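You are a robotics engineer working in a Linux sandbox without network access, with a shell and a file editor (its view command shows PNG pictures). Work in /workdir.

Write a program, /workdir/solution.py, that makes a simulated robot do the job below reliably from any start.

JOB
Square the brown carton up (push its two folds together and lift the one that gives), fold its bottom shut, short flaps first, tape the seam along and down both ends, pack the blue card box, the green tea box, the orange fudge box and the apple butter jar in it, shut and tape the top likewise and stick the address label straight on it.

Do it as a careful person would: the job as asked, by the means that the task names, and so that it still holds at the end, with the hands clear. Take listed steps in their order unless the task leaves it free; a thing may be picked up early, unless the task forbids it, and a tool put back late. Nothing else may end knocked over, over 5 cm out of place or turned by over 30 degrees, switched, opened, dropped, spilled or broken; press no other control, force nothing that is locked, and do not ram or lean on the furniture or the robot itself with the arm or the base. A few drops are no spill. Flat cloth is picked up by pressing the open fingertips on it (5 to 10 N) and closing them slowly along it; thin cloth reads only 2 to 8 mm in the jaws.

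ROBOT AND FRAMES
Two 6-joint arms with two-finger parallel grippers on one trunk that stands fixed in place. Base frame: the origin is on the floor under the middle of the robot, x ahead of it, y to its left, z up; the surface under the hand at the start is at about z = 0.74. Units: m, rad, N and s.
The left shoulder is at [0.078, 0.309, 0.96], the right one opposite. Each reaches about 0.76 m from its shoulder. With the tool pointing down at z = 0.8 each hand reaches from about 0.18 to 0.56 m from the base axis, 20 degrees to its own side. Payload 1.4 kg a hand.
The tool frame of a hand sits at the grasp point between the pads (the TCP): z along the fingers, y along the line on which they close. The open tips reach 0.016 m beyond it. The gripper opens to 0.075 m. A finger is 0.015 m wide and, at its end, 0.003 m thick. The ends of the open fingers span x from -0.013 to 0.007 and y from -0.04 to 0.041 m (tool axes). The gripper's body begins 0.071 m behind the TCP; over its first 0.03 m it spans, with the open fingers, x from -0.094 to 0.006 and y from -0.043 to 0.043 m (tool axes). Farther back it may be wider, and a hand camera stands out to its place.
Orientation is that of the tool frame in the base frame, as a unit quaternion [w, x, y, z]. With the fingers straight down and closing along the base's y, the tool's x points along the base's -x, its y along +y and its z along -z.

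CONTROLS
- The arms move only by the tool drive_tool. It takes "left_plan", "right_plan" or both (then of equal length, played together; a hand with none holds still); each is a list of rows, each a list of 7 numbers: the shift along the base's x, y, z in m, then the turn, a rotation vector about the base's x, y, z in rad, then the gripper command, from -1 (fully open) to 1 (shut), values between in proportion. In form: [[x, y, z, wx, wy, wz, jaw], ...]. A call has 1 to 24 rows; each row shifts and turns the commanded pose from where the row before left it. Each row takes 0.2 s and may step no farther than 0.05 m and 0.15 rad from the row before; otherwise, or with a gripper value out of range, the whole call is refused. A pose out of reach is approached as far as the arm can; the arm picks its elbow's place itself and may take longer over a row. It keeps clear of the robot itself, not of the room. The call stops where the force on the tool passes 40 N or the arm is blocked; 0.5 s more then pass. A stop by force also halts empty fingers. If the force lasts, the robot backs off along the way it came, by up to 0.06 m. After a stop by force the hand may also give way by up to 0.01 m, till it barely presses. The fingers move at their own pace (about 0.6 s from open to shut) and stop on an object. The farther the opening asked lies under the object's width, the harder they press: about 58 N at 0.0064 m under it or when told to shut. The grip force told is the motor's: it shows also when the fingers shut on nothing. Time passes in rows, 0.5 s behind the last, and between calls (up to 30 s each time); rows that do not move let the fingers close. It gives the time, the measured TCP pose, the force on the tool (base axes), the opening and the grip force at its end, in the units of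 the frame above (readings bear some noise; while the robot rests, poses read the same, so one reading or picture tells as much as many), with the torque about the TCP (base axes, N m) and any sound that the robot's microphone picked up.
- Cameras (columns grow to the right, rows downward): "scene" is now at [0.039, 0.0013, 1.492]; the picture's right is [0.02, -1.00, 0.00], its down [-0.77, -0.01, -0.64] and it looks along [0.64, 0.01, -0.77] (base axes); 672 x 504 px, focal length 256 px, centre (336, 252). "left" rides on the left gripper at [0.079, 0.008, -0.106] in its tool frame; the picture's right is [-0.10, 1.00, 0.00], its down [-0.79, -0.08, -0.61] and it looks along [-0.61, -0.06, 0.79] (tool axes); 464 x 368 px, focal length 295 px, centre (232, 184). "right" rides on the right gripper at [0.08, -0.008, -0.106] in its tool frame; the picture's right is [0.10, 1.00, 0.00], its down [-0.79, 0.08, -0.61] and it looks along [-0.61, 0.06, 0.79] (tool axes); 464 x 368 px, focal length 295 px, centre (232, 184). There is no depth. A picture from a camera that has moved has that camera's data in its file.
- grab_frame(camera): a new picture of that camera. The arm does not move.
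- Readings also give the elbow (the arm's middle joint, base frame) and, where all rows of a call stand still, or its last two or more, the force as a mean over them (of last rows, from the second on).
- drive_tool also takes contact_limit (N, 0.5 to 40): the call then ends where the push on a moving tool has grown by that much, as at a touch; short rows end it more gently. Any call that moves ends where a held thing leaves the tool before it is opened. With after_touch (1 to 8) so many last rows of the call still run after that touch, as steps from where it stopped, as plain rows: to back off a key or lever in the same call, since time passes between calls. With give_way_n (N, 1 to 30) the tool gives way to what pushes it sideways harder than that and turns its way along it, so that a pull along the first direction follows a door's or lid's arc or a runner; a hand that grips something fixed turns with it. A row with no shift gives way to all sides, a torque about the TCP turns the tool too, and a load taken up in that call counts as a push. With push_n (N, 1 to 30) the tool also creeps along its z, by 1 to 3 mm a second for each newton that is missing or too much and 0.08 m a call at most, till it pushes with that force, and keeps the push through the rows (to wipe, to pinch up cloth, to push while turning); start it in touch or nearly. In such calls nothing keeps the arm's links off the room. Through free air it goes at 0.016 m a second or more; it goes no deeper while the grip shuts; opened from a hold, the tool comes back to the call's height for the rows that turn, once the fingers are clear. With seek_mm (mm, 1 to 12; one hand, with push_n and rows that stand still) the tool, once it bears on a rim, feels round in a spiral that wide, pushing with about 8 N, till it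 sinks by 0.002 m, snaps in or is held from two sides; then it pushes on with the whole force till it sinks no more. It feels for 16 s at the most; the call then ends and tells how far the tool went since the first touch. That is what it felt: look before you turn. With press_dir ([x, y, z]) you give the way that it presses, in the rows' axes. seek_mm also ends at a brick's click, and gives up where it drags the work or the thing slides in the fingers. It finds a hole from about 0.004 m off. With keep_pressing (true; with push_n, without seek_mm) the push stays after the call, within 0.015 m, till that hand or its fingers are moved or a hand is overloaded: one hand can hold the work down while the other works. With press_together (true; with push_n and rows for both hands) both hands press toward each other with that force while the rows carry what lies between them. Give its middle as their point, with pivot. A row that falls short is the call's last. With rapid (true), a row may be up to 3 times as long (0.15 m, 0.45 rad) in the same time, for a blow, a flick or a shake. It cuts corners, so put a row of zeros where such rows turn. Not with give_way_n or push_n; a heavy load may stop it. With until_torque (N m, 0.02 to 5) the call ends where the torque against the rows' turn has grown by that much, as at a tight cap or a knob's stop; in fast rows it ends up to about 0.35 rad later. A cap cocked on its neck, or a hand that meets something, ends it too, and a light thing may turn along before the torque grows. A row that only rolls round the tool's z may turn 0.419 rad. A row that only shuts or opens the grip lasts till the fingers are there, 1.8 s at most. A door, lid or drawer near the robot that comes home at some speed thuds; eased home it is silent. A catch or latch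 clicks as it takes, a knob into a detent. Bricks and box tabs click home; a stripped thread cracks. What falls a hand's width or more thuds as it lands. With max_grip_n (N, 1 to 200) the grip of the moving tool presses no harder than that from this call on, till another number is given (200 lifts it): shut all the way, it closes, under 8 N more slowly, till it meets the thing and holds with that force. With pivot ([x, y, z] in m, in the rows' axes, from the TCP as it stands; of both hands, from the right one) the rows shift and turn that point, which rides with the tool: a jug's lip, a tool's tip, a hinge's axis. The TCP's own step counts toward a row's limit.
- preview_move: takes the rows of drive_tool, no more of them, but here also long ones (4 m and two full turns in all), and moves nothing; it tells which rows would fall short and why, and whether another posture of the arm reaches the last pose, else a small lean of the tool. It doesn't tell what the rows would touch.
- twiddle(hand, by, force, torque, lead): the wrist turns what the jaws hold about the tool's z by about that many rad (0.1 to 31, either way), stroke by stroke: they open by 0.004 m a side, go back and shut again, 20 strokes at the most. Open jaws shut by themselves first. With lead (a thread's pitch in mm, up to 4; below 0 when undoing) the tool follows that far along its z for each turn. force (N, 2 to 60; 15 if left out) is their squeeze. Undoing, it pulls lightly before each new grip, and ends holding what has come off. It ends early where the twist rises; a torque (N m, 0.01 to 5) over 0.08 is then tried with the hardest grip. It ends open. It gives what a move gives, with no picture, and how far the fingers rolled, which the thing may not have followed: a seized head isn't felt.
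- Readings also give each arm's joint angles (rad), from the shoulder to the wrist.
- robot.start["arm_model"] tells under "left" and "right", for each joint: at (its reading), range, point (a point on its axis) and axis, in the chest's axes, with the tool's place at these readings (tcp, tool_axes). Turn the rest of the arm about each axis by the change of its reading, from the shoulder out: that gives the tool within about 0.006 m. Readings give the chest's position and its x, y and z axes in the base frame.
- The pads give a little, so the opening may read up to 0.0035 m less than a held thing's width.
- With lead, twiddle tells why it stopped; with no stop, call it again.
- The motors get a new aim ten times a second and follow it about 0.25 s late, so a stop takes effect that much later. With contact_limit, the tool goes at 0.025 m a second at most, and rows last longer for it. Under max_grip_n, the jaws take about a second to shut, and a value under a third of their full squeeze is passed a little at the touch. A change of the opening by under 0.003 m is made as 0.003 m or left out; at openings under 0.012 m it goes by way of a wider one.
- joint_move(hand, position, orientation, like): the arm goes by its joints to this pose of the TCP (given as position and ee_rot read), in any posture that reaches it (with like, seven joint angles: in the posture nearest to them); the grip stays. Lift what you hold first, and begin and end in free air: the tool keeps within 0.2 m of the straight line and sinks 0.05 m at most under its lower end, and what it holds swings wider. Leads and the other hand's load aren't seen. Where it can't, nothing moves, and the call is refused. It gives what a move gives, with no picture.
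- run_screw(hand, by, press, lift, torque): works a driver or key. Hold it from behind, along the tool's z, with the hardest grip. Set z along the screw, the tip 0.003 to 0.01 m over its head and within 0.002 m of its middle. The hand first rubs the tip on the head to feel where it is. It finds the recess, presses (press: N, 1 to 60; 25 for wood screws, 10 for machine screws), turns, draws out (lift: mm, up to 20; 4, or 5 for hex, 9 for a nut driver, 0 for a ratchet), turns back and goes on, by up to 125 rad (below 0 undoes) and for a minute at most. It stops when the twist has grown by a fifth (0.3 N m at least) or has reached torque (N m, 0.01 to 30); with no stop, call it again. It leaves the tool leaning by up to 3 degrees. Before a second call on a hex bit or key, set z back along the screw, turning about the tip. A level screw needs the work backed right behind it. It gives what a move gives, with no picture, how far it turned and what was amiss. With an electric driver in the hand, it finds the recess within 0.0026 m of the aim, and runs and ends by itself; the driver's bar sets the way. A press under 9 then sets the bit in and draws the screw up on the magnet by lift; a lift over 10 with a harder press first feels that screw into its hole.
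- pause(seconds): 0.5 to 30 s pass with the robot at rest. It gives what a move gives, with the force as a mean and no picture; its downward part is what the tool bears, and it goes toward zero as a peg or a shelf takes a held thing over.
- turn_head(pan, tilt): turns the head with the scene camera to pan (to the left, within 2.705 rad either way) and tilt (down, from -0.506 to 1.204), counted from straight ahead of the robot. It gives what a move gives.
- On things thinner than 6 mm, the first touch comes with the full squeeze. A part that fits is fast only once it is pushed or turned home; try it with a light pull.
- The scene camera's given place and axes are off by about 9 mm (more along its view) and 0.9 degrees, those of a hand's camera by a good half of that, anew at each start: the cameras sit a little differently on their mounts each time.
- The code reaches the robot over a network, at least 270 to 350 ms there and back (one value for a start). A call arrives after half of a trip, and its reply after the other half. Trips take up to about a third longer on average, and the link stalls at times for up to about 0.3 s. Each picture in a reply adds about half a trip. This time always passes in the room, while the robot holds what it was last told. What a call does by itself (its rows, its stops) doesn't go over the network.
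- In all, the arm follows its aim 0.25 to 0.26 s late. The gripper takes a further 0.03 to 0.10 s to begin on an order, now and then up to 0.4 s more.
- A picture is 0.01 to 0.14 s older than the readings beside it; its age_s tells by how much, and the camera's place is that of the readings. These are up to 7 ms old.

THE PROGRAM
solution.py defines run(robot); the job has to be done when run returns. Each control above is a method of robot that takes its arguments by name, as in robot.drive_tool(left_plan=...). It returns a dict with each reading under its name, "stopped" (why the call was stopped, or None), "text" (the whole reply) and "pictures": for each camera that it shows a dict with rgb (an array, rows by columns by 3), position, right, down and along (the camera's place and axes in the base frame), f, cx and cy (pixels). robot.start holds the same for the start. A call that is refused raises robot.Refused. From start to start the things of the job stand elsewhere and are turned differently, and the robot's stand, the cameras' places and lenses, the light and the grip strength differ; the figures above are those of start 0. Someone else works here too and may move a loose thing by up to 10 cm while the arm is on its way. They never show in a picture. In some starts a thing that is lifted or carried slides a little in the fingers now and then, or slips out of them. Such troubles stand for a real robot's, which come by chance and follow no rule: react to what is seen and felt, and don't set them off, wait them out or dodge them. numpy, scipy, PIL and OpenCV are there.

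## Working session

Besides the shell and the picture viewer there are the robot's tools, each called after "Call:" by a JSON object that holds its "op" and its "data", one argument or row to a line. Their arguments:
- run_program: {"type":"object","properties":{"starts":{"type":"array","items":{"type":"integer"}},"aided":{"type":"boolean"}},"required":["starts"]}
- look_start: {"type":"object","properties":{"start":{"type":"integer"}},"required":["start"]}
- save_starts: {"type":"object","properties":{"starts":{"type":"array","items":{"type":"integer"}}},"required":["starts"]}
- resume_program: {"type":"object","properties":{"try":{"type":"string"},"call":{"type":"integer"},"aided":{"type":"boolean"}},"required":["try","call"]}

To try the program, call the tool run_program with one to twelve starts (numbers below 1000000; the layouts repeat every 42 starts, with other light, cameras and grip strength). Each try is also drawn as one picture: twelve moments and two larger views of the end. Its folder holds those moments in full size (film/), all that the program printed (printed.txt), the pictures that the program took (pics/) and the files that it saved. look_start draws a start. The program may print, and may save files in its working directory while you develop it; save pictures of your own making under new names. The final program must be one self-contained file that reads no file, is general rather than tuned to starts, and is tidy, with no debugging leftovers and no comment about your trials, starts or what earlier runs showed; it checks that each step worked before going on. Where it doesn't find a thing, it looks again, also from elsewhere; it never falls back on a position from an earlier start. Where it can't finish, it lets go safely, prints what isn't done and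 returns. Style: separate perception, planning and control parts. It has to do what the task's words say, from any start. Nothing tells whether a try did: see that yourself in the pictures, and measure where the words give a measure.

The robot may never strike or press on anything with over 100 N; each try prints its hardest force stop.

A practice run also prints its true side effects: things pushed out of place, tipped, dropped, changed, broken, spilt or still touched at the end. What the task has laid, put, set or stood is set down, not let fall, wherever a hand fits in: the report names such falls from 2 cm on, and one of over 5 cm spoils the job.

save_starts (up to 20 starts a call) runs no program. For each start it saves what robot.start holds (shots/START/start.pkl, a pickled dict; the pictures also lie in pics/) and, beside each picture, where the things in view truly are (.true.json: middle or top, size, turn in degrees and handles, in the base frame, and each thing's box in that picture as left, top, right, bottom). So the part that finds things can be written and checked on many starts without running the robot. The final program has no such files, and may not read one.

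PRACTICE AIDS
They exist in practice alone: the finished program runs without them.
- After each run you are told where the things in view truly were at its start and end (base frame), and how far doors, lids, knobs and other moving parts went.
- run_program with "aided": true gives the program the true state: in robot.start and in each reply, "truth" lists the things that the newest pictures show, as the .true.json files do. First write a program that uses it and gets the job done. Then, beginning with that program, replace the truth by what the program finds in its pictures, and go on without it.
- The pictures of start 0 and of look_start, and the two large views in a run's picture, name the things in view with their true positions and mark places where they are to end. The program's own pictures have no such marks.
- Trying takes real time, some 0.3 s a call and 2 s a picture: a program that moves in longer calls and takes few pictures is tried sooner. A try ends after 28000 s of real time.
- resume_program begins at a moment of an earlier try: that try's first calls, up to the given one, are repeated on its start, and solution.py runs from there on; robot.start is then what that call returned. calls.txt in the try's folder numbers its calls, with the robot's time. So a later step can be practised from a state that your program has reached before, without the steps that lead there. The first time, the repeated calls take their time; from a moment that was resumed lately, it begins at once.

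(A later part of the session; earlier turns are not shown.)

```bash
cd /workdir && cp -r src src_098 && cat > p1.py <<'E'
from ed import *
sub('40','''    PLACE, NOISE = 0.0015, 0.55
''','''    PLACE, NOISE = 0.0015, 0.55
    AHEAD = V(0.0035, 0, 0.0015)        # a raised fingertip shows so far beyond where the arm's model has it
''')
sub('40','project(tcp + turn @ TIP)','project(tcp + turn @ TIP + self.AHEAD)')
between('60','def plan_long_flaps','def plan_holding','''def plan_near_flap(carton, room, *beside):
    """The right hand folds the near flap and stays astride its edge.

    An unbent flap is pushed in line with the left hand, lest the carton spin; a bent one is pressed down clear of it.
    """
    left_by, = choices((0, 10, -10, -20))
    shared = room.touching(*replace(carton, far=0).boxes()[:4], replace(carton, far=0).boxes()[6]).beside(*beside)

    def phase(angle, clear=0.003, force=1.0, extra=NIL, shift=NIL):
        lever = np.interp(angle, (30, 90), (0.063, 0.05))
        points, pushes = flap_keys(NEAR, carton.near, angle, lever, 0.075 if carton.near < 45 else 0.015, clear, force)
        return shared, Path(RIGHT, points + shift, Rz(left_by) @ tilted(45, 0, 90), OPEN, pushes + extra,
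                            (0, -OPEN / 2, 0.016)).within(carton.rim)
    return choose((left_by / 12) ** 2,
                  phase(V(-6, -6), V(0.035, 0.015), shift=np.outer((0.04, 0), UP)),
                  phase(LONG_ARC),
                  phase(V(90), 0.002, 0, downward(14)),
                  phase(V(90, 90), V(0.01, 0.05), 0, shift=np.outer((0.005, 0.03), NEAR)))


def plan_long_flaps(carton, room, *beside):
    """While the right hand holds the near flap, the left folds the far one, pushing toward it, and holds both."""
    plan = plan_near_flap(carton, room, *beside)
    askew, left_by = choices((0, -15, 15, -30), (-48, -40, -56))
    shared = room.touching(*carton.boxes()[:4]).beside(plan.paths[2])

    def phase(angle, clear=0.003, force=1.0, extra=NIL):
        points, pushes = flap_keys(FAR, carton.far, angle, np.interp(angle, (45, 90), (0.055, 0.057)), 0.06, clear, force)
        return shared, Path(LEFT, points, Rz(askew) @ tilted(0, left_by, -90), HOLD_GAP,
                            pushes + 0.35 * pushes[..., :1] * TO_LEFT + extra, (0, HOLD_GAP / 2, 0.016)).within(carton.rim)
    plan += choose((askew / 20) ** 2 + ((left_by + 48) / 12) ** 2,
                   phase(V(-6), 0.01), phase(LONG_ARC), phase(V(90), 0.002, 0, downward(17)))
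    hold = plan.paths[-1]
    plan.paths[-1] = replace(hold, points=hold.tcp() + hold.turns @ TIP, spot=TIP)
    return plan


''')
sub('60','''    shared = room.touching(*replace(carton, far=0).boxes()[:4], replace(carton, far=0).boxes()[6]).beside(*beside)
''','''    boxes = replace(carton, far=0).boxes()
    shared = room.touching(*boxes[:4], boxes[6]).beside(*beside)
''')
sub('60','''HOLD_GAP = 0.056
''','''HOLD_GAP = 0.056
LONG_ARC = np.r_[-6, np.arange(0, 91, 10)]
SPRUNG = 53                             # the angle to which a folded long flap goes back
''')
sub('65','''    return plan + short + plan_long_flaps(carton, room, short.paths[2]) + plan_taping(carton, GUN_GRASP, room)
''','''    return (plan + short + plan_near_flap(carton, room, short.paths[2])
            + plan_long_flaps(replace(carton, near=SPRUNG), room, short.paths[2]) + plan_taping(carton, GUN_GRASP, room))
''')
between('80','    def fold_long_flaps','    def fold(self','''    def fold_near_flap(self, way_in, fold):
        self.go(way_in)
        self.eye.confirm(self.scene.carton)
        self.driver.follow(way_in, step=0.015)
        self.bend('near', fold)
        self.folded(left=90, near=SPRUNG)

    def crease_near_flap(self):
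        driver, carton = self.driver, self.scene.carton
        way_in, fold, _, way_out = plan_near_flap(carton, self.room(carton), driver.here(LEFT))
        self.fold_near_flap(way_in, fold)
        driver.relax(RIGHT)
        driver.follow(way_out)
        self.scene.carton = replace(self.scene.carton, near=SPRUNG)
        self.park(RIGHT)
        self.eye.carton([self.scene.carton])

    def fold_long_flaps(self):
        """The left hand is left holding both down."""
        driver, carton = self.driver, self.scene.carton
        near_in, near_fold, near_hold, near_out, far_in, far_fold, hold = plan_long_flaps(
            carton, self.room(carton), driver.here(LEFT))
        if driver.is_parked(LEFT):
            self.go(far_in)
        self.fold_near_flap(near_in, near_fold)
        driver.follow(near_hold, step=0.004, every=2, press=[RIGHT])
        driver.relax(LEFT)
        driver.follow(far_in, step=0.012, every=3, steer=[LEFT])
        self.bend('far', far_fold)
        self.folded(far=SPRUNG)
        driver.follow(hold, step=0.004, every=2, press=[LEFT], guard=0.025)
        driver.relax(RIGHT)
        driver.follow(near_out)

''')
sub('80','''            self.fold_short_flaps(place)
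''','''            self.fold_short_flaps(place)
            self.crease_near_flap()
''')
sub('80','self.folded(near=53, far=53)','self.folded(near=SPRUNG, far=SPRUNG)')
E
cat ed.py; python p1.py && python build.py e_job.py ORACLE=False TRIES=4 && cat t_map.py t_places.py
```

```text
def sub(f,a,b,n=1):
    f='/workdir/'+f if '/' in f or f.endswith('.py') else __import__('glob').glob('/workdir/src/%s_*.py'%f)[0]
    s=open(f).read(); assert s.count(a)>=1,(f,a); assert n!=1 or s.count(a)==1,('many',f,a); open(f,'w').write(s.replace(a,b))
def between(f,a,b,new):
    """replace from the start of a up to (not including) b"""
    f='/workdir/'+f if '/' in f or f.endswith('.py') else __import__('glob').glob('/workdir/src/%s_*.py'%f)[0]
    s=open(f).read(); assert s.count(a)==1,(f,a,s.count(a)); i=s.index(a); j=s.index(b,i+1) if b else len(s); open(f,'w').write(s[:i]+new+s[j:])
from core import *
import sys,time
np.set_printoptions(precision=3,suppress=True,linewidth=200)
room=Room([],Table(.15,-.2,0).boxes())
def closing(c): return plan_steadying(c,c,room)+(p:=plan_short_flaps(c,room,plan_steadying(c,c,room).paths[2][-1:]))+plan_long_flaps(c,room,p.paths[2])
S=lambda c,shut:replace(c,standing=True,shear=90,tail_shut=shut)
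SH=dict(near=90,far=90,left=90,right=90)
def either(f): return cheapest([(0,a) for a in ARMS],f)[1]
F={'steady1':lambda c:plan_steadying(S(c,False),S(c,False),room),'steady2':lambda c:plan_steadying(S(c,True),S(c,True),room),'sq':lambda c:plan_squaring(c,room),
 'raise1':lambda c:plan_raising(replace(c,shear=90),Carton(.435,-.11,34),room),
 'raise1to':lambda c:plan_raising(Carton(.443,-.15,2,shear=90),c,room),
 'raise3':lambda c:plan_raising(replace(c,shear=90,tail_shut=True),Carton(.435,-.15,28),room),
 'close1':lambda c:closing(S(c,False)),'close2':lambda c:closing(S(c,True)),
 'tape1':lambda c:plan_taping(S(c,False),GUN_GRASP,room),'tape2':lambda c:plan_taping(S(c,True),GUN_GRASP,room),
 'pack':lambda c:sum((plan_packing(replace(g,x=c.x-.08,y=c.y+.24,yaw=120),S(c,True),room) for g in GOODS),Plan()),'label':lambda c:plan_labelling(Feeder(.6,.14,0),replace(S(c,True),**SH),room),
 'gun':lambda c:plan_gun_lift(Gun(c.x+.1,c.y-.4,c.yaw),room),
 'tumble':lambda c:plan_tumble(replace(S(c,False),**SH),Carton(.43,-.11,10),room),
 'tumbleto':lambda c:plan_tumble(replace(S(Carton(.40,-.13,30),False),**SH),c,room)}
def show(name,yaws,xs=np.arange(.33,.52,.03),ys=np.arange(-.04,-.26,-.03)):
    t=time.time(); print(name,'yaws',yaws,'y',ys)
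    for x in xs:
        row=[]
        for yaw in yaws:
            for y in ys:
                try: row.append('%3.0f'%F[name](Carton(x,y,yaw)).cost)
                except Setback as e: e=str(e); row.append(' '+('l' if 'left' in e else 'r' if 'right' in e else 't')+('#' if 'room' in e else '.'))
            row.append(' |')
        print('%.2f'%x,''.join(row))
    print('%.2f s each'%((time.time()-t)/len(xs)/len(ys)/len(yaws)))
if __name__=='__main__':
    for a in sys.argv[1:]:
        n,y=a.split(':'); show(n,eval(y+','))
from core import *
import pickle,time,sys
LAY=pickle.load(open('layouts.pkl','rb'))
def scene(n):
    tb,lf,fd,gun,ct,*G=LAY[n]; ct=Carton(*ct); tb=Table(*tb)
    lf=Leaflet(*lf) if lf else Leaflet(tb.x+.42,tb.y-.02,0)
    gun=Gun(*gun) if gun else Gun(max(tb.x+.36,ct.x+.14),ct.y-.43,0)
    return Scene(tb,lf,None,Feeder(*fd),gun,ct,{g.name:replace(g,x=x,y=y,yaw=w) for g,(x,y,w) in zip(GOODS,G)})
import core,collections
_cheapest=core.cheapest
def cheapest(options,planner,compare=10):
    C=collections.Counter()
    def p(o):
        try: return planner(o)
        except Setback as e: C[str(e)[:60]]+=1; raise
    try: return _cheapest(options,p,compare)
    except Setback:
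        if len(options)>2: raise Setback(str(dict(C)))
        raise
core.cheapest=cheapest
f=lambda t:'%2.0f %3.0f %3.0f'%(t.x*100,t.y*100,t.yaw)
if __name__=='__main__':
  for n in map(int,sys.argv[1:]) if sys.argv[1:] else range(42):
    S=scene(n); t=time.time(); out='%2d '%n
    try:
        d=min(.64-S.leaflet.x,.036)
        if d>=.01:
            try: plan_leaflet_push(S.leaflet,d,S.room(S.leaflet)); S.leaflet=replace(S.leaflet,x=S.leaflet.x+d); out+='P'
            except Setback as e: out+='[%s]'%e
        out+=' L%3.0f,%3.0f '%(S.leaflet.x*1000,(S.table.x+.65-S.leaflet.x)*1000)
        P=choose_places(S); z=plan_squaring(P.flat,S.room(S.carton,S.gun,*S.goods.values())); out+='c%.0f '%z.cost; out+=' | '.join(f(c) for c in(P.flat,P.upturned,P.lying,P.upright))+(' stay' if P.flat is S.carton else '     ')
        g,pl=plan_gun_parking(S,P); out+=' gun '+('home      ' if g is S.gun else f(g)); S.gun=g; out+=' clear '
        for g in sorted(S.goods.values(),key=lambda g:-g.y):
            if in_the_way(g,P.needed): S.goods[g.name],pl=plan_clearing(g,S,P.needed); out+=g.name[0]+pl.paths[0].arm.name[0].upper()
        S.carton=P.upright; out+=' pack '
        for name in STOWAGE:
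            g=S.goods[name]
            try: plan_packing(g,S.carton,S.room(g,S.carton)); out+=name[0]
            except Setback:
                try: plan_passing(g,S)
                except Setback:
                    for o in list(S.goods.values()):
                        if o is not g and in_the_way(o,STAGE): S.goods[o.name],_=plan_clearing(o,S,STAGE); out+='(%s)'%o.name[0]
                    plan_passing(g,S)
                out+=name[0].upper()
            del S.goods[name]
    except Setback as e:
        import traceback; out+=' !! %s %s'%(e,[fr.name for fr in traceback.extract_tb(e.__traceback__)][1:3])
    print(out,'%.0fs'%(time.time()-t),flush=True)
```

```bash
cd /workdir && export OMP_NUM_THREADS=1; python - <<'E'
from ed import *
sub('t_map.py','+plan_long_flaps(c,room,p.paths[2])','+plan_near_flap(c,room,p.paths[2])+plan_long_flaps(replace(c,near=53),room,p.paths[2])')
E
cat > t_tmp.py <<'E'
from t_map import *
for shut in (False,True):
  for x,y,yaw in ((.44,-.13,36),(.455,-.155,40),(.44,-.17,38),(.43,-.15,34),(.47,-.12,42)):
    c=S(Carton(x,y,yaw),shut); st=plan_steadying(c,c,room); p=plan_short_flaps(c,room,st.paths[2][-1:]); o=[shut,x,y,yaw,'short %.1f'%p.cost]
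    for f,cc in((plan_near_flap,c),(plan_near_flap,replace(c,near=53)),(plan_long_flaps,replace(c,near=53))):
        try:
            q=f(cc,room,p.paths[2]); o+=['%.1f'%q.cost,'%.0f'%(heading(q.paths[1].turns[0][:,2])-yaw),'lee %.0f'%(1e3*min(RIGHT.leeway(k.aims()[0],OPEN).min() for k in q.paths[:4]))]
        except Setback as e: o.append(str(e))
    print(*o)
E
timeout 300 python t_tmp.py; python trc.py 098 62 745 762
```

```text
False 0.44 -0.13 36 short 5.5 6.2 -20 lee 7 1.3 -10 lee 21 4.2 -10 lee 21
False 0.455 -0.155 40 short 6.9 5.6 -20 lee 9 0.7 -10 lee 29 3.6 -10 lee 29
False 0.44 -0.17 38 short 6.9 the right hand has no room for the move 2.5 -10 lee 14 5.4 -10 lee 14
False 0.43 -0.15 34 short 5.2 8.4 -20 lee 1 3.1 -20 lee 23 9.0 -20 lee 23
False 0.47 -0.12 42 short 6.9 1.8 0 lee 14 0.7 -10 lee 46 3.6 -10 lee 46
True 0.44 -0.13 36 short 4.9 6.8 -20 lee 6 1.9 -10 lee 18 4.9 -10 lee 18
True 0.455 -0.155 40 short 6.6 6.3 -20 lee 7 1.1 -10 lee 25 4.0 -10 lee 25
True 0.44 -0.17 38 short 6.6 the right hand has no room for the move 3.9 -10 lee 11 6.8 -10 lee 11
True 0.43 -0.15 34 short 5.1 the right hand has no room for the move 3.5 -20 lee 21 9.4 -20 lee 21
True 0.47 -0.12 42 short 6.1 2.7 0 lee 10 0.7 -10 lee 42 3.6 -10 lee 42
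745 l 67,73,56 z-41,-71,-55 g56 F1,-1,0 r -59,8,-34 z70,-12,-69 g75 F-1,3,14  
746 l 60,72,56 z-42,-71,-55 g56 F0,2,0 r -57,8,-31 z70,-13,-69 g75 F-2,5,13  
747 l 53,72,55 z-42,-71,-55 g56 F4,0,0 r -58,8,-33 z70,-12,-69 g75 F-4,5,14  
748 l 47,73,54 z-43,-71,-55 g56 F7,-2,1 r -56,8,-30 z71,-12,-68 g75 F-5,2,14  
749 l 40,73,52 z-43,-71,-55 g56 F8,-5,2 r -56,8,-31 z71,-12,-69 g75 F-6,4,14  
750 l 33,73,49 z-42,-71,-55 g56 F8,0,0 r -56,8,-31 z71,-12,-68 g75 F-1,2,13  
751 l 25,73,42 z-42,-71,-55 g56 F6,-1,3 r -56,8,-30 z71,-12,-68 g75 F-1,3,11  
752 l 20,73,38 z-40,-71,-56 g56 F5,0,4 r -57,8,-32 z71,-12,-69 g75 F-1,3,13  
753 l 14,73,28 z-41,-71,-56 g56 F4,0,6 r -60,10,-35 z70,-11,-69 g75 F0,3,15  
754 l -5,84,12 z-44,-67,-58 g56 F0,1,6 r -58,9,-34 z70,-11,-69 g75 F-3,1,13  
755 l -7,88,7 z-46,-66,-59 g56 F0,6,5 r -60,9,-36 z69,-12,-70 g75 F-1,2,15  
756 l -3,84,8 z-44,-67,-58 g56 F0,3,3 r -61,10,-36 z70,-11,-70 g75 F3,1,14  
757 l -3,84,8 z-44,-67,-58 g56 F-1,0,2 r -60,10,-35 z70,-11,-70 g75 F1,1,13  
758 l -3,84,8 z-44,-67,-58 g56 F0,0,2 r -60,10,-35 z70,-11,-70 g75 F0,2,13  
759 l -22,187,53 z-43,-63,-63 g56 F0,-3,0 r -60,10,-35 z70,-11,-70 g75 F0,2,13  
760 l -22,187,52 z-43,-63,-63 g56 F0,0,0 r -60,10,-34 z70,-11,-70 g75 F1,3,13  
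761 l 357,520,116 z53,-33,-77 g0 F-3,0,-3 r -60,10,-34 z70,-11,-70 g75 F1,0,13  
762 l 213,822,178 z42,40,-80 g0 F0,-3,-2 r -60,9,-34 z70,-12,-70 g75 F0,2,12  
```

```bash
cd /workdir && export OMP_NUM_THREADS=1; python trc.py 098 62 763 775 r; cat > t_tmp.py <<'E'
from t_map import *
for shut in (False,True):
  c=S(Carton(.44,-.16,38),shut)
  for along in (.075,.015):
   for lean in (45,35,25):
    o=[shut,along,lean]
    for lb in (0,-10,-20):
      a=np.r_[-6,-6,LONG_ARC,90]; pts,pu=flap_keys(NEAR,0,a,np.interp(a,(30,90),(.063,.05)),along,np.r_[.035,[.003]*13-V(*[0]*13)][:len(a)],1); pu[-1]=V(0,0,-14)
      p=Path(RIGHT,pts,Rz(lb)@tilted(lean,0,90),.053/cosd(lean),pu,(0,-.0265/cosd(lean),.016)).within(c.rim); q,m=p.aims()
      ce,r=RIGHT.balls(q,OPEN,None,ideal=True); r[CAMERA_BALL]+=.012; P=PLATFORM.distance(ce)-r; T=TRUNK.distance(ce)-r
      w=lambda D:'%3.0f k%d b%d'%(D.min()*1e3,*np.unravel_index(D.argmin(),D.shape))
      o+=['| m%.2f'%m.min(),'P',w(P),'T',w(T)]
    print(*o)
print(len(HAND),CAMERA_BALL)
E
timeout 300 python t_tmp.py
```

```text
763 r -407,-227,19 z39,-50,-76 g0 F2,3,0  
764 r -639,-78,120 z0,-72,-68 g0 F-3,0,0  
765 r -639,-72,125 z0,-73,-67 g0 F0,1,0  
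766 pic
767 r -639,-72,125 z0,-73,-67 g0 F0,0,0  
768 r -720,-52,63 z31,-83,-45 g0 F4,0,0  
769 r -543,-100,195 z-36,-50,-77 g0 F-2,-2,3  
770 pic
771 r -443,-20,195 z-29,-55,-77 g0 F0,0,0  
772 r -443,-21,195 z-29,-55,-77 g0 F0,0,0  
773 pic
774 r -443,-21,195 z-29,-55,-77 g0 F0,0,0  
775 r -444,-21,195 z-29,-55,-77 g0 F0,0,0  
False 0.075 45 | m0.14 P -13 k13 b26 T 141 k13 b24 | m0.20 P -10 k13 b26 T 126 k0 b24 | m0.30 P   0 k13 b26 T  98 k0 b39
False 0.075 35 | m0.26 P  23 k13 b26 T 145 k13 b26 | m0.31 P  23 k13 b26 T 129 k0 b24 | m0.39 P  27 k13 b26 T 115 k0 b26
False 0.075 25 | m0.40 P  56 k13 b14 T 147 k0 b24 | m0.44 P  56 k13 b14 T 132 k0 b26 | m0.51 P  61 k13 b26 T 121 k0 b26
False 0.015 45 | m0.08 P  14 k13 b26 T 180 k13 b36 | m0.22 P  16 k13 b26 T 172 k13 b26 | m0.26 P  25 k13 b26 T 161 k10 b44
False 0.015 35 | m0.10 P  42 k13 b26 T 175 k13 b36 | m0.34 P  42 k13 b26 T 175 k10 b43 | m0.38 P  48 k13 b26 T 164 k7 b44
False 0.015 25 | m0.13 P  76 k13 b26 T 164 k13 b36 | m0.40 P  76 k13 b26 T 162 k13 b36 | m0.52 P  81 k13 b26 T 157 k13 b36
True 0.075 45 | m0.08 P -18 k13 b26 T 141 k13 b24 | m0.10 P -13 k13 b26 T 126 k0 b24 | m0.17 P  -2 k13 b26 T  98 k0 b39
True 0.075 35 | m0.26 P  -6 k13 b26 T 144 k13 b26 | m0.29 P  -2 k13 b26 T 129 k0 b24 | m0.35 P   8 k13 b26 T 115 k0 b26
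True 0.075 25 | m0.40 P  11 k13 b26 T 145 k13 b36 | m0.44 P  15 k13 b26 T 132 k0 b26 | m0.51 P  24 k13 b26 T 121 k0 b26
True 0.015 45 | m0.08 P  10 k13 b26 T 154 k13 b36 | m0.10 P  12 k13 b26 T 146 k13 b36 | m0.12 P  18 k0 b26 T 137 k13 b36
True 0.015 35 | m0.10 P  24 k13 b26 T 155 k13 b36 | m0.30 P  26 k13 b26 T 150 k13 b36 | m0.32 P  34 k13 b26 T 143 k13 b36
True 0.015 25 | m0.13 P  43 k13 b26 T 152 k13 b36 | m0.40 P  45 k13 b26 T 147 k13 b36 | m0.51 P  53 k13 b26 T 141 k13 b36
33 30
```

```bash
cd /workdir && grep -h "out of reach, app" runs/09[3-8]*/log.txt | cut -c1-420 | sort | uniq -c | sort -rn | head -8; sed -n 754,764p runs/098_start62/calls.txt | cut -c1-300
```

```text
      2 ["right hand out of reach, approached as far as the arm can: row 1 (row 1: the arm would meet the robot's body; short by 0.014 m and 0.0 rad)"]
      1 ['right hand out of reach, approached as far as the arm can: row 4 (row 4: joint 4 at its end (1 is at the shoulder); short by 0.017 m and 0.07 rad)']
      1 ['right hand out of reach, approached as far as the arm can: row 2 (row 2: the arm would meet the other arm; short by 0.009 m and 0.017 rad)']
      1 ['right hand out of reach, approached as far as the arm can: row 1 (row 1: the arm would meet the other arm; short by 0.022 m and 0.07 rad)']
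      1 ['right hand out of reach, approached as far as the arm can: row 1 (row 1: the arm would meet the other arm; short by 0.008 m and 0.017 rad)']
      1 ['right hand out of reach, approached as far as the arm can: row 1 (row 1: the arm would meet the other arm; short by 0.003 m and 0.017 rad)']
      1 ['left hand out of reach, approached as far as the arm can: row 6 (row 6: joint 4 at its end (1 is at the shoulder); short by 0.016 m and 0.052 rad)']
      1 ['left hand out of reach, approached as far as the arm can: row 1 (row 1: the arm would meet the other arm; short by 0.016 m and 0.017 rad)']
754 1516.7 s drive_tool
755 1517.8 s drive_tool
756 1518.8 s drive_tool
757 1519.9 s drive_tool
758 1520.9 s drive_tool
759 1523.5 s drive_tool
760 1524.5 s drive_tool
761 1530.2 s drive_tool
762 1534.8 s drive_tool
763 1542.8 s drive_tool
764 1547.7 s drive_tool
```

```bash
cd /workdir && cat > solution.py <<'E'
import numpy as np
def run(robot):
    P=lambda r,a='right':np.round(np.array(r[a+'_position'])*1000)
    print(P(robot.start),P(robot.start,'left'))
    r=robot.drive_tool(right_plan=[[-0.035,0,-0.012,0,0,0,-1]]*8,left_plan=[[0,0,0.01,0,0,0,-1]]*8); print(r['text'][:900]); print([k for k in r]); print(P(r),P(r,'left'))
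    r=robot.drive_tool(right_plan=[[0,0,0,0,0,0,-1]]); print([l for l in r['text'].split('\n') if 'reach' in l],P(r))
    r=robot.preview_move(right_plan=[[0,0,0,0,0,0,-1]]); print(r['text'][:400])
    r=robot.drive_tool(right_plan=[[0.035,0,0.012,0,0,0,-1]]*3,left_plan=[[0,0,-0.01,0,0,0,-1]]*3); print([l for l in r['text'].split('\n') if 'reach' in l],P(r),P(r,'left'))
    r=robot.drive_tool(right_plan=[[0.045,0,0.02,0,0,0,-1]]*12); print([l for l in r['text'].split('\n') if 'reach' in l],P(r))
    r=robot.drive_tool(right_plan=[[0,0,0,0,0,0,-1]]); print([l for l in r['text'].split('\n') if 'reach' in l],P(r))
    r=robot.drive_tool(right_plan=[[-0.045,0,-0.02,0,0,0,-1]]*3); print([l for l in r['text'].split('\n') if 'reach' in l],P(r))
E
```

```text
(no output)
```

Call:
{"op": "run_program", "data": {
  "starts": [0],
  "aided": true
}}

```text
start 0: the program ran to its end; ended at 10 s after 7 calls; force stops 0; side effects: none; picture: runs/099_start0/film.png
truly, at the start (base frame, m): blue card box middle [0.436, -0.005, 0.75], turned 36.0 degrees; brown carton inside top [0.443, -0.213, 0.823], turned -97.0 degrees; green tea box middle [0.46, 0.165, 0.759], turned 30.0 degrees; orange fudge box middle [0.564, 0.06, 0.755], turned -81.0 degrees; apple butter jar middle [0.575, 0.272, 0.764], turned -55.0 degrees; address label middle [0.712, 0.038, 0.815], turned -98.0 degrees; brown carton left bottom flap middle [0.404, -0.178, 0.748], turned to 0.0 degrees (shut 90.0, open 0.0); brown carton front bottom flap middle [0.397, -0.207, 0.742], turned to 0.0 degrees (shut 90.0, open 0.0); brown carton left wall middle [0.491, -0.189, 0.748], turned to 2.0 degrees (shut 90.0, open 0.0); brown carton back bottom flap middle [0.376, -0.365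, 0.751], turned to 0.0 degrees (shut 90.0, open 0.0); brown carton back wall middle [0.467, -0.377, 0.751], turned to 178.0 degrees (shut 90.0, open 0.0); brown carton left top flap middle [0.578, -0.2, 0.748], turned to 0.0 degrees (shut 90.0, open 0.0); brown carton front top flap middle [0.578, -0.23, 0.742], turned to 0.0 degrees (shut 90.0, open 0.0); brown carton back top flap middle [0.557, -0.389, 0.751], turned to 0.0 degrees (shut 90.0, open 0.0)
truly, at the end (base frame, m): blue card box middle [0.436, -0.005, 0.75], turned 36.0 degrees; brown carton inside top [0.443, -0.213, 0.823], turned -97.0 degrees; green tea box middle [0.46, 0.165, 0.759], turned 30.0 degrees; orange fudge box middle [0.564, 0.06, 0.755], turned -81.0 degrees; apple butter jar middle [0.575, 0.272, 0.764], turned -55.0 degrees; address label middle [0.712, 0.038, 0.815], turned -98.0 degrees; brown carton left bottom flap middle [0.404, -0.178, 0.748], turned to 0.0 degrees (shut 90.0, open 0.0); brown carton front bottom flap middle [0.397, -0.207, 0.742], turned to 0.0 degrees (shut 90.0, open 0.0); brown carton back bottom flap middle [0.376, -0.365, 0.751], turned to 0.0 degrees (shut 90.0, open 0.0); brown carton left wall middle [0.491, -0.189, 0.748], turned to 2.0 degrees (shut 90.0, open 0.0); brown carton back wall middle [0.467, -0.377, 0.751], turned to 178.0 degrees (shut 90.0, open 0.0); brown carton left top flap middle [0.578, -0.2, 0.748], turned to 0.0 degrees (shut 90.0, open 0.0); brown carton front top flap middle [0.578, -0.23, 0.742], turned to 0.0 degrees (shut 90.0, open 0.0); brown carton back top flap middle [0.557, -0.389, 0.751], turned to 0.0 degrees (shut 90.0, open 0.0)
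truly, parts that move: brown carton left bottom flap turns from 90 (shut) to 0 (open) degrees: 0 at the start, 0 to 0 on the way, 0 at the end; brown carton front bottom flap turns from 90 (shut) to 0 (open) degrees: 0 at the start, 0 to 0 on the way, 0 at the end; brown carton left wall turns from 90 (shut) to 0 (open) degrees: 2 at the start, 2 to 2 on the way, 2 at the end; brown carton back bottom flap turns from 90 (shut) to 0 (open) degrees: 0 at the start, 0 to 0 on the way, 0 at the end; brown carton back wall turns from 90 (shut) to 0 (open) degrees: 178 at the start, 178 to 178 on the way, 178 at the end; brown carton left top flap turns from 90 (shut) to 0 (open) degrees: 0 at the start, 0 to 0 on the way, 0 at the end; brown carton front top flap turns from 90 (shut) to 0 (open) degrees: 0 at the start, 0 to 0 on the way, 0 at the end; brown carton back top flap turns from 90 (shut) to 0 (open) degrees: 0 at the start, 0 to 0 on the way, 0 at the end
[ 350. -183.  957.] [279. 432. 956.]
time: 2.1
left_position: [0.2826, 0.4341, 1.0249]
left_ee_rot: [0.005, 0.002, 1.0, 0.011]
left_force: [-3.4, -1.8, -3.9]
left_wrist_torque: [0.07, -0.13, 0.01]
left_finger_gap: 0.0749
left_finger_force: 0.0
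left_joint angles: [-0.457, 0.096, 0.0, 1.545, 1.484, 1.585, -0.463]
left_elbow: [0.1009, 0.3201, 1.223]
right_position: [0.115, -0.1821, 0.8775]
right_ee_rot: [-0.004, 0.001, 1.0, 0.004]
right_force: [0.5, 0.9, -0.1]
right_wrist_torque: [0.02, 0.08, 0.01]
right_finger_gap: 0.0749
right_finger_force: 0.0
right_joint angles: [0.859, -0.403, 0.0, 2.56, 0.984, 1.559, 0.86]
right_elbow: [0.005, -0.363, 1.203]
right hand out of reach, approached as far as the arm can: row 7 (row 7: the arm would meet the robot's body; short by 0.012 m and 0.0 rad)
left joints allow a turn about the tool's z of: [1.571, -2.618]
right joints allow a turn about the tool's z of: [0.0, -0.524]
chest position: [
['stopped', 'text', 'time', 'left_position', 'left_ee_rot', 'left_force', 'left_wrist_torque', 'left_finger_gap', 'left_finger_force', 'left_joint angles', 'left_elbow', 'right_position', 'right_ee_rot', 'right_force', 'right_wrist_torque', 'right_finger_gap', 'right_finger_force', 'right_joint angles', 'right_elbow', 'right hand out of reach, approached as far as the arm can', "left joints allow a turn about the tool's z of", "right joints allow a turn about the tool's z of", 'chest position', 'chest axes', 'head pan, tilt', 'truth', 'pictures']
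[ 115. -182.  878.] [ 283.  434. 1025.]
[] [ 115. -182.  878.]
every row is in reach
[] [ 221. -184.  912.] [280. 432. 996.]
['right hand out of reach, approached as far as the arm can: row 5 (row 5: joint 4 at its end (1 is at the shoulder); short by 0.044 m and 0.0 rad)'] [ 413. -180.  995.]
[] [ 413. -180.  995.]
[] [ 273. -184.  935.]
```

```bash
cd /workdir && export OMP_NUM_THREADS=1; head -30 src/10_geometry.py; cat > p1.py <<'E'
from ed import *
between('70','''            for arm, course in courses.items():
                last = min(first + 24''','''        for path in paths:
            self.key[path.arm] = path[-1:]''','''            if reply['stopped']:
                for arm in ARMS:
                    self.aim[arm] = self.read_pose(arm)
                    self.restart(arm)
                raise Setback(reply['stopped'])
            short = re.findall(r'(\\w+) hand out of reach.*?row (\\d+).*?short by ([\\d.]+) m and ([\\d.]+) rad', reply['text'])
            for arm, course in courses.items():
                self.note_aim(arm, course[first:first + 25], short)
            if short:
                raise Setback(f'the {short[0][0]} arm fell short')
''')
sub('70','''    def follow(self''','''    def note_aim(self, arm, rows, short):
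        """The robot's aim stays where the rows got to; a row that falls short is the last, and is gone only in part."""
        if short:
            rows = rows[:int(short[0][1]) + 1]
            self.restart(arm)
        shift, turn = rows.points[-2] - rows.points[-1], turn_between(rows.turns[-1], rows.turns[-2])
        lacking = max([0, *(min(max(float(metres) / (length(shift) + 1e-3), float(angle) / (length(turn) + 0.05)), 1)
                            for name, _, metres, angle in short if name == arm.name)])
        self.aim[arm] = Frame(rows.points[-1] + lacking * shift, turn_of(lacking * turn) @ rows.turns[-1])

    def follow(self''')
between('70','    def restart(self','    def call(self','''    def restart(self, arm):
        """Go on from where the hand is."""
        self.key[arm], self.bias[arm], self.give[arm] = self.here(arm), NIL, NIL

''')
sub('70','''        self.aim, self.key, self.bias, self.give = {}, {}, {}, {}
''','''        self.aim = {arm: self.read_pose(arm) for arm in ARMS}       # what the robot has last been told
        self.key = {arm: Path(arm, self.where(arm), self.pose(arm).axes, self.gap(arm)) for arm in ARMS}
        self.bias, self.give = dict.fromkeys(ARMS, NIL), dict.fromkeys(ARMS, NIL)
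''')
sub('70','''        for arm in ARMS:
            self.restart(arm, self.gap(arm))
''','')
sub('10','import itertools\n','import itertools\nimport re\n')
sub('60','''    left_by, = choices((0, 10, -10, -20))
    boxes''','''    left_by, last = choices((0, 10, -10, -20), (33, 27, 40))
    boxes''')
sub('60','''        return shared, Path(RIGHT, points + shift, Rz(left_by) @ tilted(45, 0, 90), OPEN, pushes + extra,
                            (0, -OPEN / 2, 0.016)).within(carton.rim)
    return choose((left_by / 12) ** 2,''','''        turn = Rz(left_by) @ tilted(45 - (45 - last) * ramp(angle, 10, 80), 0, 90)
        return shared, Path(RIGHT, points + shift, turn, OPEN, pushes + extra, (0, -OPEN / 2, 0.016)).within(carton.rim)
    return choose((left_by / 12) ** 2 + abs(last - 33) / 10,''')
sub('60','0.35 * pushes[..., :1]','0.3 * pushes[..., :1]')
E
python p1.py && python build.py e_job.py ORACLE=False TRIES=4; grep -n "restart" src/*.py; cat > t_tmp.py <<'E'
from t_map import *
for shut in (False,True):
  for x,y,yaw in ((.44,-.13,36),(.455,-.155,40),(.44,-.17,38),(.43,-.15,34),(.47,-.12,42)):
    c=S(Carton(x,y,yaw),shut); st=plan_steadying(c,c,room); p=plan_short_flaps(c,room,st.paths[2][-1:]); o=[shut,x,y,yaw,'short %.1f'%p.cost]
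    for f,cc in((plan_near_flap,c),(plan_near_flap,replace(c,near=53)),(plan_long_flaps,replace(c,near=53))):
        try:
            q=f(cc,room,p.paths[2]); o+=['| %.1f'%q.cost,'%.0f/%.0f'%(heading(q.paths[1].turns[0][:,2])-yaw,np.degrees(np.arccos(-q.paths[2].turns[0][2,2]))),'lee %.0f'%(1e3*min(RIGHT.leeway(k.aims()[0],OPEN).min() for k in q.paths[:4]))]
        except Setback as e: o.append(str(e))
    print(*o)
E
timeout 300 python t_tmp.py
```

```text
"""Erect a flat carton, tape its bottom, pack four goods, tape its top and label it.

Parts: geometry, robot model, things, perception, planning, control, the job.
Units are m, N and s; joint angles are in rad and all other angles in degrees.
A carton's frame has x pointing away from the robot, y along the seam to the left, z up.
"""
import itertools
from contextlib import suppress
from dataclasses import astuple, dataclass, field, replace

import cv2
import numpy as np
from scipy.optimize import least_squares
from scipy.spatial import cKDTree
from scipy.spatial.transform import Rotation


class Setback(Exception):
    """A step did not go as it should; it may be tried again."""


# ======================================================================================
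# Geometry
# ======================================================================================

def V(*values):
    return np.array(values, float)


UP = V(0, 0, 1)
src/70_control.py:48:    def restart(self, arm):
src/70_control.py:91:                    self.restart(arm)
src/70_control.py:105:            self.restart(arm)
False 0.44 -0.13 36 short 5.5 | 0.2 0/33 lee 24 | 0.0 0/33 lee 42 | 3.1 0/33 lee 42
False 0.455 -0.155 40 short 6.9 | 0.2 0/33 lee 30 | 0.7 -10/33 lee 53 | 6.8 -10/33 lee 53
False 0.44 -0.17 38 short 6.9 | 1.5 -10/33 lee 24 | 0.8 -10/33 lee 41 | 6.9 -10/33 lee 41
False 0.43 -0.15 34 short 5.2 | 0.8 0/27 lee 38 | 0.4 0/33 lee 35 | 3.5 0/33 lee 35
False 0.47 -0.12 42 short 6.9 | 0.0 0/33 lee 38 | 0.7 -10/33 lee 66 | 6.8 -10/33 lee 66
True 0.44 -0.13 36 short 4.9 | 5.1 0/27 lee 5 | 0.6 0/33 lee 24 | 3.7 0/33 lee 24
True 0.455 -0.155 40 short 6.6 | 3.4 0/27 lee 13 | 0.9 -10/33 lee 37 | 7.0 -10/33 lee 37
True 0.44 -0.17 38 short 6.6 | 7.2 -10/27 lee 3 | 1.8 -10/33 lee 22 | 7.9 -10/33 lee 22
True 0.43 -0.15 34 short 5.1 | 6.7 -10/27 lee 2 | 2.3 -10/33 lee 18 | 8.4 -10/33 lee 18
True 0.47 -0.12 42 short 6.1 | 0.7 0/33 lee 21 | 0.7 -10/33 lee 54 | 6.8 -10/33 lee 54
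```

```bash
cd /workdir && export OMP_NUM_THREADS=1; cat > p1.py <<'E'
from ed import *
sub('60','0.075 if carton.near < 45 else 0.015','0.01 if bent else 0.075')
sub('60','''    boxes = replace(carton, far=0).boxes()
    shared = room.touching(*boxes[:4], boxes[6]).beside(*beside)

    def phase(angle, clear=0.003, force=1.0, extra=NIL, shift=NIL):''','''    boxes, bent = replace(carton, far=0).boxes(), carton.near >= 45
    shared = room.touching(*boxes[:4], boxes[6]).beside(*beside)

    def phase(angle, clear=0.003, force=1.0, extra=NIL, shift=NIL):''')
sub('60','phase(V(90), 0.002, 0, downward(14)),','phase(V(90), 0.002, 0, downward(14 * bent)),')
sub('60','0.3 * pushes[..., :1]','0.35 * pushes[..., :1]')
E
python p1.py && python build.py e_job.py ORACLE=False TRIES=4; timeout 300 python t_tmp.py; cat > t_tmp2.py <<'E'
import dv,core,collections,traceback
from core import *
import t_places
from t_places import f
for st in (45,60):
    job=dv.check('098_start%d'%st,'make'); S=job.scene
    print(st,'table',f(S.table),'leaf',f(S.leaflet),'feeder',f(S.feeder),'gun',f(S.gun),'carton',f(S.carton),'| layout',*[f(t) for t in (lambda s:(s.table,s.leaflet,s.feeder,s.gun,s.carton))(t_places.scene(st%42))],sep='; ')
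    try: P=choose_places(S); print('ok')
    except Setback as e: print(e,[fr.name+str(fr.lineno) for fr in traceback.extract_tb(e.__traceback__)][1:3]); print(traceback.extract_tb(e.__traceback__)[1].line)
E
timeout 500 python t_tmp2.py
```

```text
False 0.44 -0.13 36 short 5.5 | 0.0 0/33 lee 44 | 0.0 0/33 lee 44 | 2.9 0/33 lee 44
False 0.455 -0.155 40 short 6.9 | 0.2 0/33 lee 51 | 0.7 -10/33 lee 55 | 6.0 -10/33 lee 55
False 0.44 -0.17 38 short 6.9 | 1.2 -10/33 lee 43 | 0.8 -10/33 lee 43 | 6.1 -10/33 lee 43
False 0.43 -0.15 34 short 5.2 | 0.2 0/33 lee 40 | 0.3 0/33 lee 37 | 3.2 0/33 lee 37
False 0.47 -0.12 42 short 6.9 | 0.0 0/33 lee 62 | 0.7 -10/33 lee 69 | 6.0 -10/33 lee 69
True 0.44 -0.13 36 short 4.9 | 4.5 0/33 lee 5 | 0.4 0/33 lee 26 | 3.3 0/33 lee 26
True 0.455 -0.155 40 short 6.6 | 2.8 0/33 lee 13 | 0.9 -10/33 lee 40 | 6.2 -10/33 lee 40
True 0.44 -0.17 38 short 6.6 | 5.5 0/33 lee 5 | 1.5 -10/33 lee 25 | 6.9 -10/33 lee 25
True 0.43 -0.15 34 short 5.1 | 4.9 0/33 lee 5 | 2.0 -10/33 lee 20 | 7.4 -10/33 lee 20
True 0.47 -0.12 42 short 6.1 | 0.2 0/33 lee 26 | 0.7 -10/33 lee 57 | 6.0 -10/33 lee 57
45; table; 22 -25   0; leaf; 67 -27   0; feeder; 62   5 -30; gun; 63 -54  22; carton; 47 -19  11; | layout; 23 -25   1; 68 -26   1; 62   5 -30; 62 -62   0; 48 -19  11
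{'the right hand has no reach for the move': 394, 'the right hand has no room for the move': 43, "the place is too near the table's edge": 31} ['choose_places1784', 'cheapest18']
upright, top = cheapest(around(replace(work, yaw=38, tail_shut=True), xs, ys, (34, 38, 42), (0.08, 0.08, 10)), at_top, 25)
60; table; 31 -30   0; leaf; 73 -36  -0; feeder; 73   5  14; gun; 69 -64  19; carton; 52 -29   6; | layout; 32 -29  -1; 75 -36  -3; 73   5  14; 68 -72   0; 52 -29   5
{'the right hand has no reach for the move': 283, "the place is too near the table's edge": 185} ['choose_places1784', 'cheapest18']
upright, top = cheapest(around(replace(work, yaw=38, tail_shut=True), xs, ys, (34, 38, 42), (0.08, 0.08, 10)), at_top, 25)
```

```bash
cd /workdir && export OMP_NUM_THREADS=1; cat > t_tmp2.py <<'E'
import dv,core,collections,traceback
from core import *
for st in (45,60):
    job=dv.check('098_start%d'%st,'make'); S=job.scene; loose=[S.carton,S.gun,*S.goods.values()]; room=S.room(*loose); print(st,[np.degrees(a.errors[:6]) for a in ARMS])
    for x in np.arange(.405,.53,.03):
      row=[]
      for yaw in (34,42):
        for y in np.arange(-.09,-.24,-.04):
            c=Carton(x,y,yaw,standing=True,shear=90,tail_shut=True)
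            try:
                plan_stowing(GOODS[1],c,room); plan_labelling(S.feeder,replace(c,**SHUT),S.room(S.feeder,*loose)); row.append('%9.1f'%plan_sealing(c,S.table,room).cost)
            except Setback as e:
                n=[fr.name for fr in traceback.extract_tb(e.__traceback__) if fr.name.startswith(('plan_','rest'))][-1]; row.append('%9s'%(n[5:11]+':'+str(e)[4]+('#' if 'room' in str(e) else '.')))
        row.append('|')
      print('%.3f'%x,*row)
E
timeout 500 python t_tmp2.py
```

```text
45 [array([-0.1, -0.1, -0. , -2.2, -0.3,  1.9]), array([-0.1, -0. ,  0.1, -4.9,  0.8, -1.4])]
0.405 stowin:r. stowin:r. stowin:r. near_f:r# | stowin:r. stowin:r. stowin:r. stowin:r. |
0.435 stowin:r. stowin:r. stowin:r. stowin:r. | stowin:r. stowin:r. stowin:r. stowin:r. |
0.465 stowin:r. stowin:r. stowin:r. stowin:r. | stowin:r. stowin:r. stowin:r. stowin:r. |
0.495 stowin:r. stowin:r. stowin:r. stowin:r. | stowin:r. stowin:r. stowin:r. stowin:r. |
0.525 stowin:r. stowin:r. stowin:r. stowin:r. | stowin:r. stowin:r. stowin:r. stowin:r. |
60 [array([ 0.1, -0. ,  0. ,  2.2,  0.8,  4.2]), array([-0.3,  0. , -0. , -2. , -3. ,  0.4])]
0.405 stowin:r.     ng:p.     ng:p.     ng:p. | stowin:r.     ng:p.     ng:p.     ng:p. |
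0.435 stowin:r. stowin:r. stowin:r.     ng:p. | stowin:r. stowin:r. stowin:r.     ng:p. |
0.465 stowin:r. stowin:r. stowin:r. stowin:r. | stowin:r. stowin:r. stowin:r. stowin:r. |
0.495 stowin:r. stowin:r. stowin:r. stowin:r. | stowin:r. stowin:r. stowin:r. stowin:r. |
0.525 stowin:r. stowin:r. stowin:r. stowin:r. | stowin:r. stowin:r. stowin:r. stowin:r. |
```

```bash
cd /workdir && export OMP_NUM_THREADS=1; cat > t_tmp2.py <<'E'
import dv,core
from core import *
import core
core.choose=lambda costs,*ph:Plan([p[0] for _,p in ph])
c=Carton(.44,-.17,38,standing=True,shear=90,tail_shut=True); B=c.boxes(); N=['nw','rw','fw','lw','nf','rf','ff','lf']
for g in GOODS:
    for p in core.plan_stowing(g,c,Room([],[])):
        p=p[:1]+p.divided([3]*3); RIGHT.errors=np.zeros(9); q,m=p.joints(); ce,r=RIGHT.balls(q,max(p.gaps.max(),g.size[1])); D=np.array([b.distance(ce)-r for b in B])
        print(g.name[:5],'nod margin',np.degrees(Arm.HIGH[3]-q[:,3]).round().astype(int),' '.join('%s%d/b%d'%(N[D[:,k].min(1).argmin()],D[:,k].min()*1e3,D[:,k].min(0).argmin()) for k in range(len(p))))
E
timeout 500 python t_tmp2.py; python trc.py 098 65 728 737 r;  python trc.py 098 65 815 834 r
```

```text
blue  nod margin [17 31 46 60 62 64 66 68 70 71] ff49/b0 ff35/b0 nf22/b11 nf6/b27 lf9/b30 lf2/b30 lf1/b30 lf1/b30 lf1/b30 lf1/b30
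blue  nod margin [71 70 69 68 65 63 60 46 31 17] lf1/b30 lf1/b30 lf1/b30 lf1/b30 lf2/b30 nf7/b27 nf2/b27 nf17/b11 ff30/b0 ff46/b0
green nod margin [ 3 13 22 31 34 38 41 43 45 46] nf62/b1 nf38/b1 nf26/b7 nf17/b11 nf6/b27 nf0/b27 nf-6/b27 nf-6/b27 nf-6/b27 nf-6/b27
green nod margin [46 45 43 42 38 35 31 22 13  3] nf-11/b27 nf-11/b27 nf-11/b27 nf-11/b27 nf-4/b27 nf1/b27 nf12/b11 nf22/b5 nf33/b1 nf59/b1
orang nod margin [ 5 12 19 25 28 32 35 37 39 41] nf57/b1 nf41/b1 nf32/b5 nf22/b7 nf15/b11 nf6/b11 nf-2/b27 nf-4/b27 nf-4/b27 nf-4/b27
orang nod margin [41 39 38 36 32 29 25 19 12  5] nf-9/b27 nf-9/b27 nf-9/b27 nf-9/b27 nf1/b11 nf10/b11 nf17/b7 nf28/b5 nf37/b1 nf54/b1
apple nod margin [ 8 21 33 45 47 49 51 53 55 57] ff74/b0 ff52/b0 ff44/b0 nf24/b11 nf25/b27 ff28/b6 ff19/b6 lf17/b30 lf9/b30 lf4/b30
apple nod margin [57 56 54 53 50 48 45 33 21  8] lf4/b30 lf8/b30 lf14/b30 ff21/b6 nf18/b27 nf18/b27 nf19/b11 ff39/b0 ff48/b0 ff71/b0
728 pic
729 r -12,9,92 z-1,0,-99 g51 F5,-1,1  
730 r -11,9,49 z0,0,-99 g51 F-1,0,-1  
731 r -12,10,5 z0,0,-99 g51 F0,0,1  
732 r -30,11,-38 z0,0,-99 g51 F0,0,0  
733 r -31,9,-62 z0,0,-99 g51 F0,0,1  
734 r -34,9,-76 z0,0,-99 g51 F0,0,4  
735 r -34,9,-75 z0,0,-99 g51 F-3,1,0  
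736 r -33,10,-75 z0,0,-99 g62 F0,0,1  
737 r -11,10,125 z0,0,-99 g62 F0,0,-1  
815 r 65,268,-68 z0,0,-99 g72 F1,0,1  
816 r 63,263,-71 z0,-1,-99 g72 F0,0,0  
817 r 62,265,-71 z0,-1,-99 g72 F-5,-3,-1  
818 r 65,265,-70 z0,0,-99 g72 F-1,-1,0  
819 r 65,264,-70 z0,0,-99 g72 F-5,-2,0  
820 r 64,265,-69 z0,0,-99 g72 F0,0,-1  
821 r 66,266,-67 z0,0,-99 g45 F2,0,0  
822 r 65,267,-67 z0,0,-99 g45 F-2,0,0  
823 r 61,266,-7 z-1,-1,-99 g45 F-2,0,-2  
824 r 40,104,157 z24,0,-97 g45 F-1,0,-3  
825 r 7,10,130 z9,0,-99 g45 F1,0,0  
826 pic
827 r 5,12,99 z14,0,-98 g45 F5,-1,0  
828 r 6,8,58 z23,0,-97 g45 F3,0,-1  
829 r 17,8,19 z27,0,-96 g45 F-3,0,-1  
830 r 34,9,-18 z28,0,-95 g45 F0,0,1  
831 r 32,11,-33 z28,0,-95 g45 F0,0,1  
832 r 27,10,-39 z26,0,-96 g45 F0,0,1  
833 r 27,11,-39 z26,0,-96 g45 F-3,0,1  
834 r 31,9,-37 z27,0,-96 g58 F0,-1,1  
```

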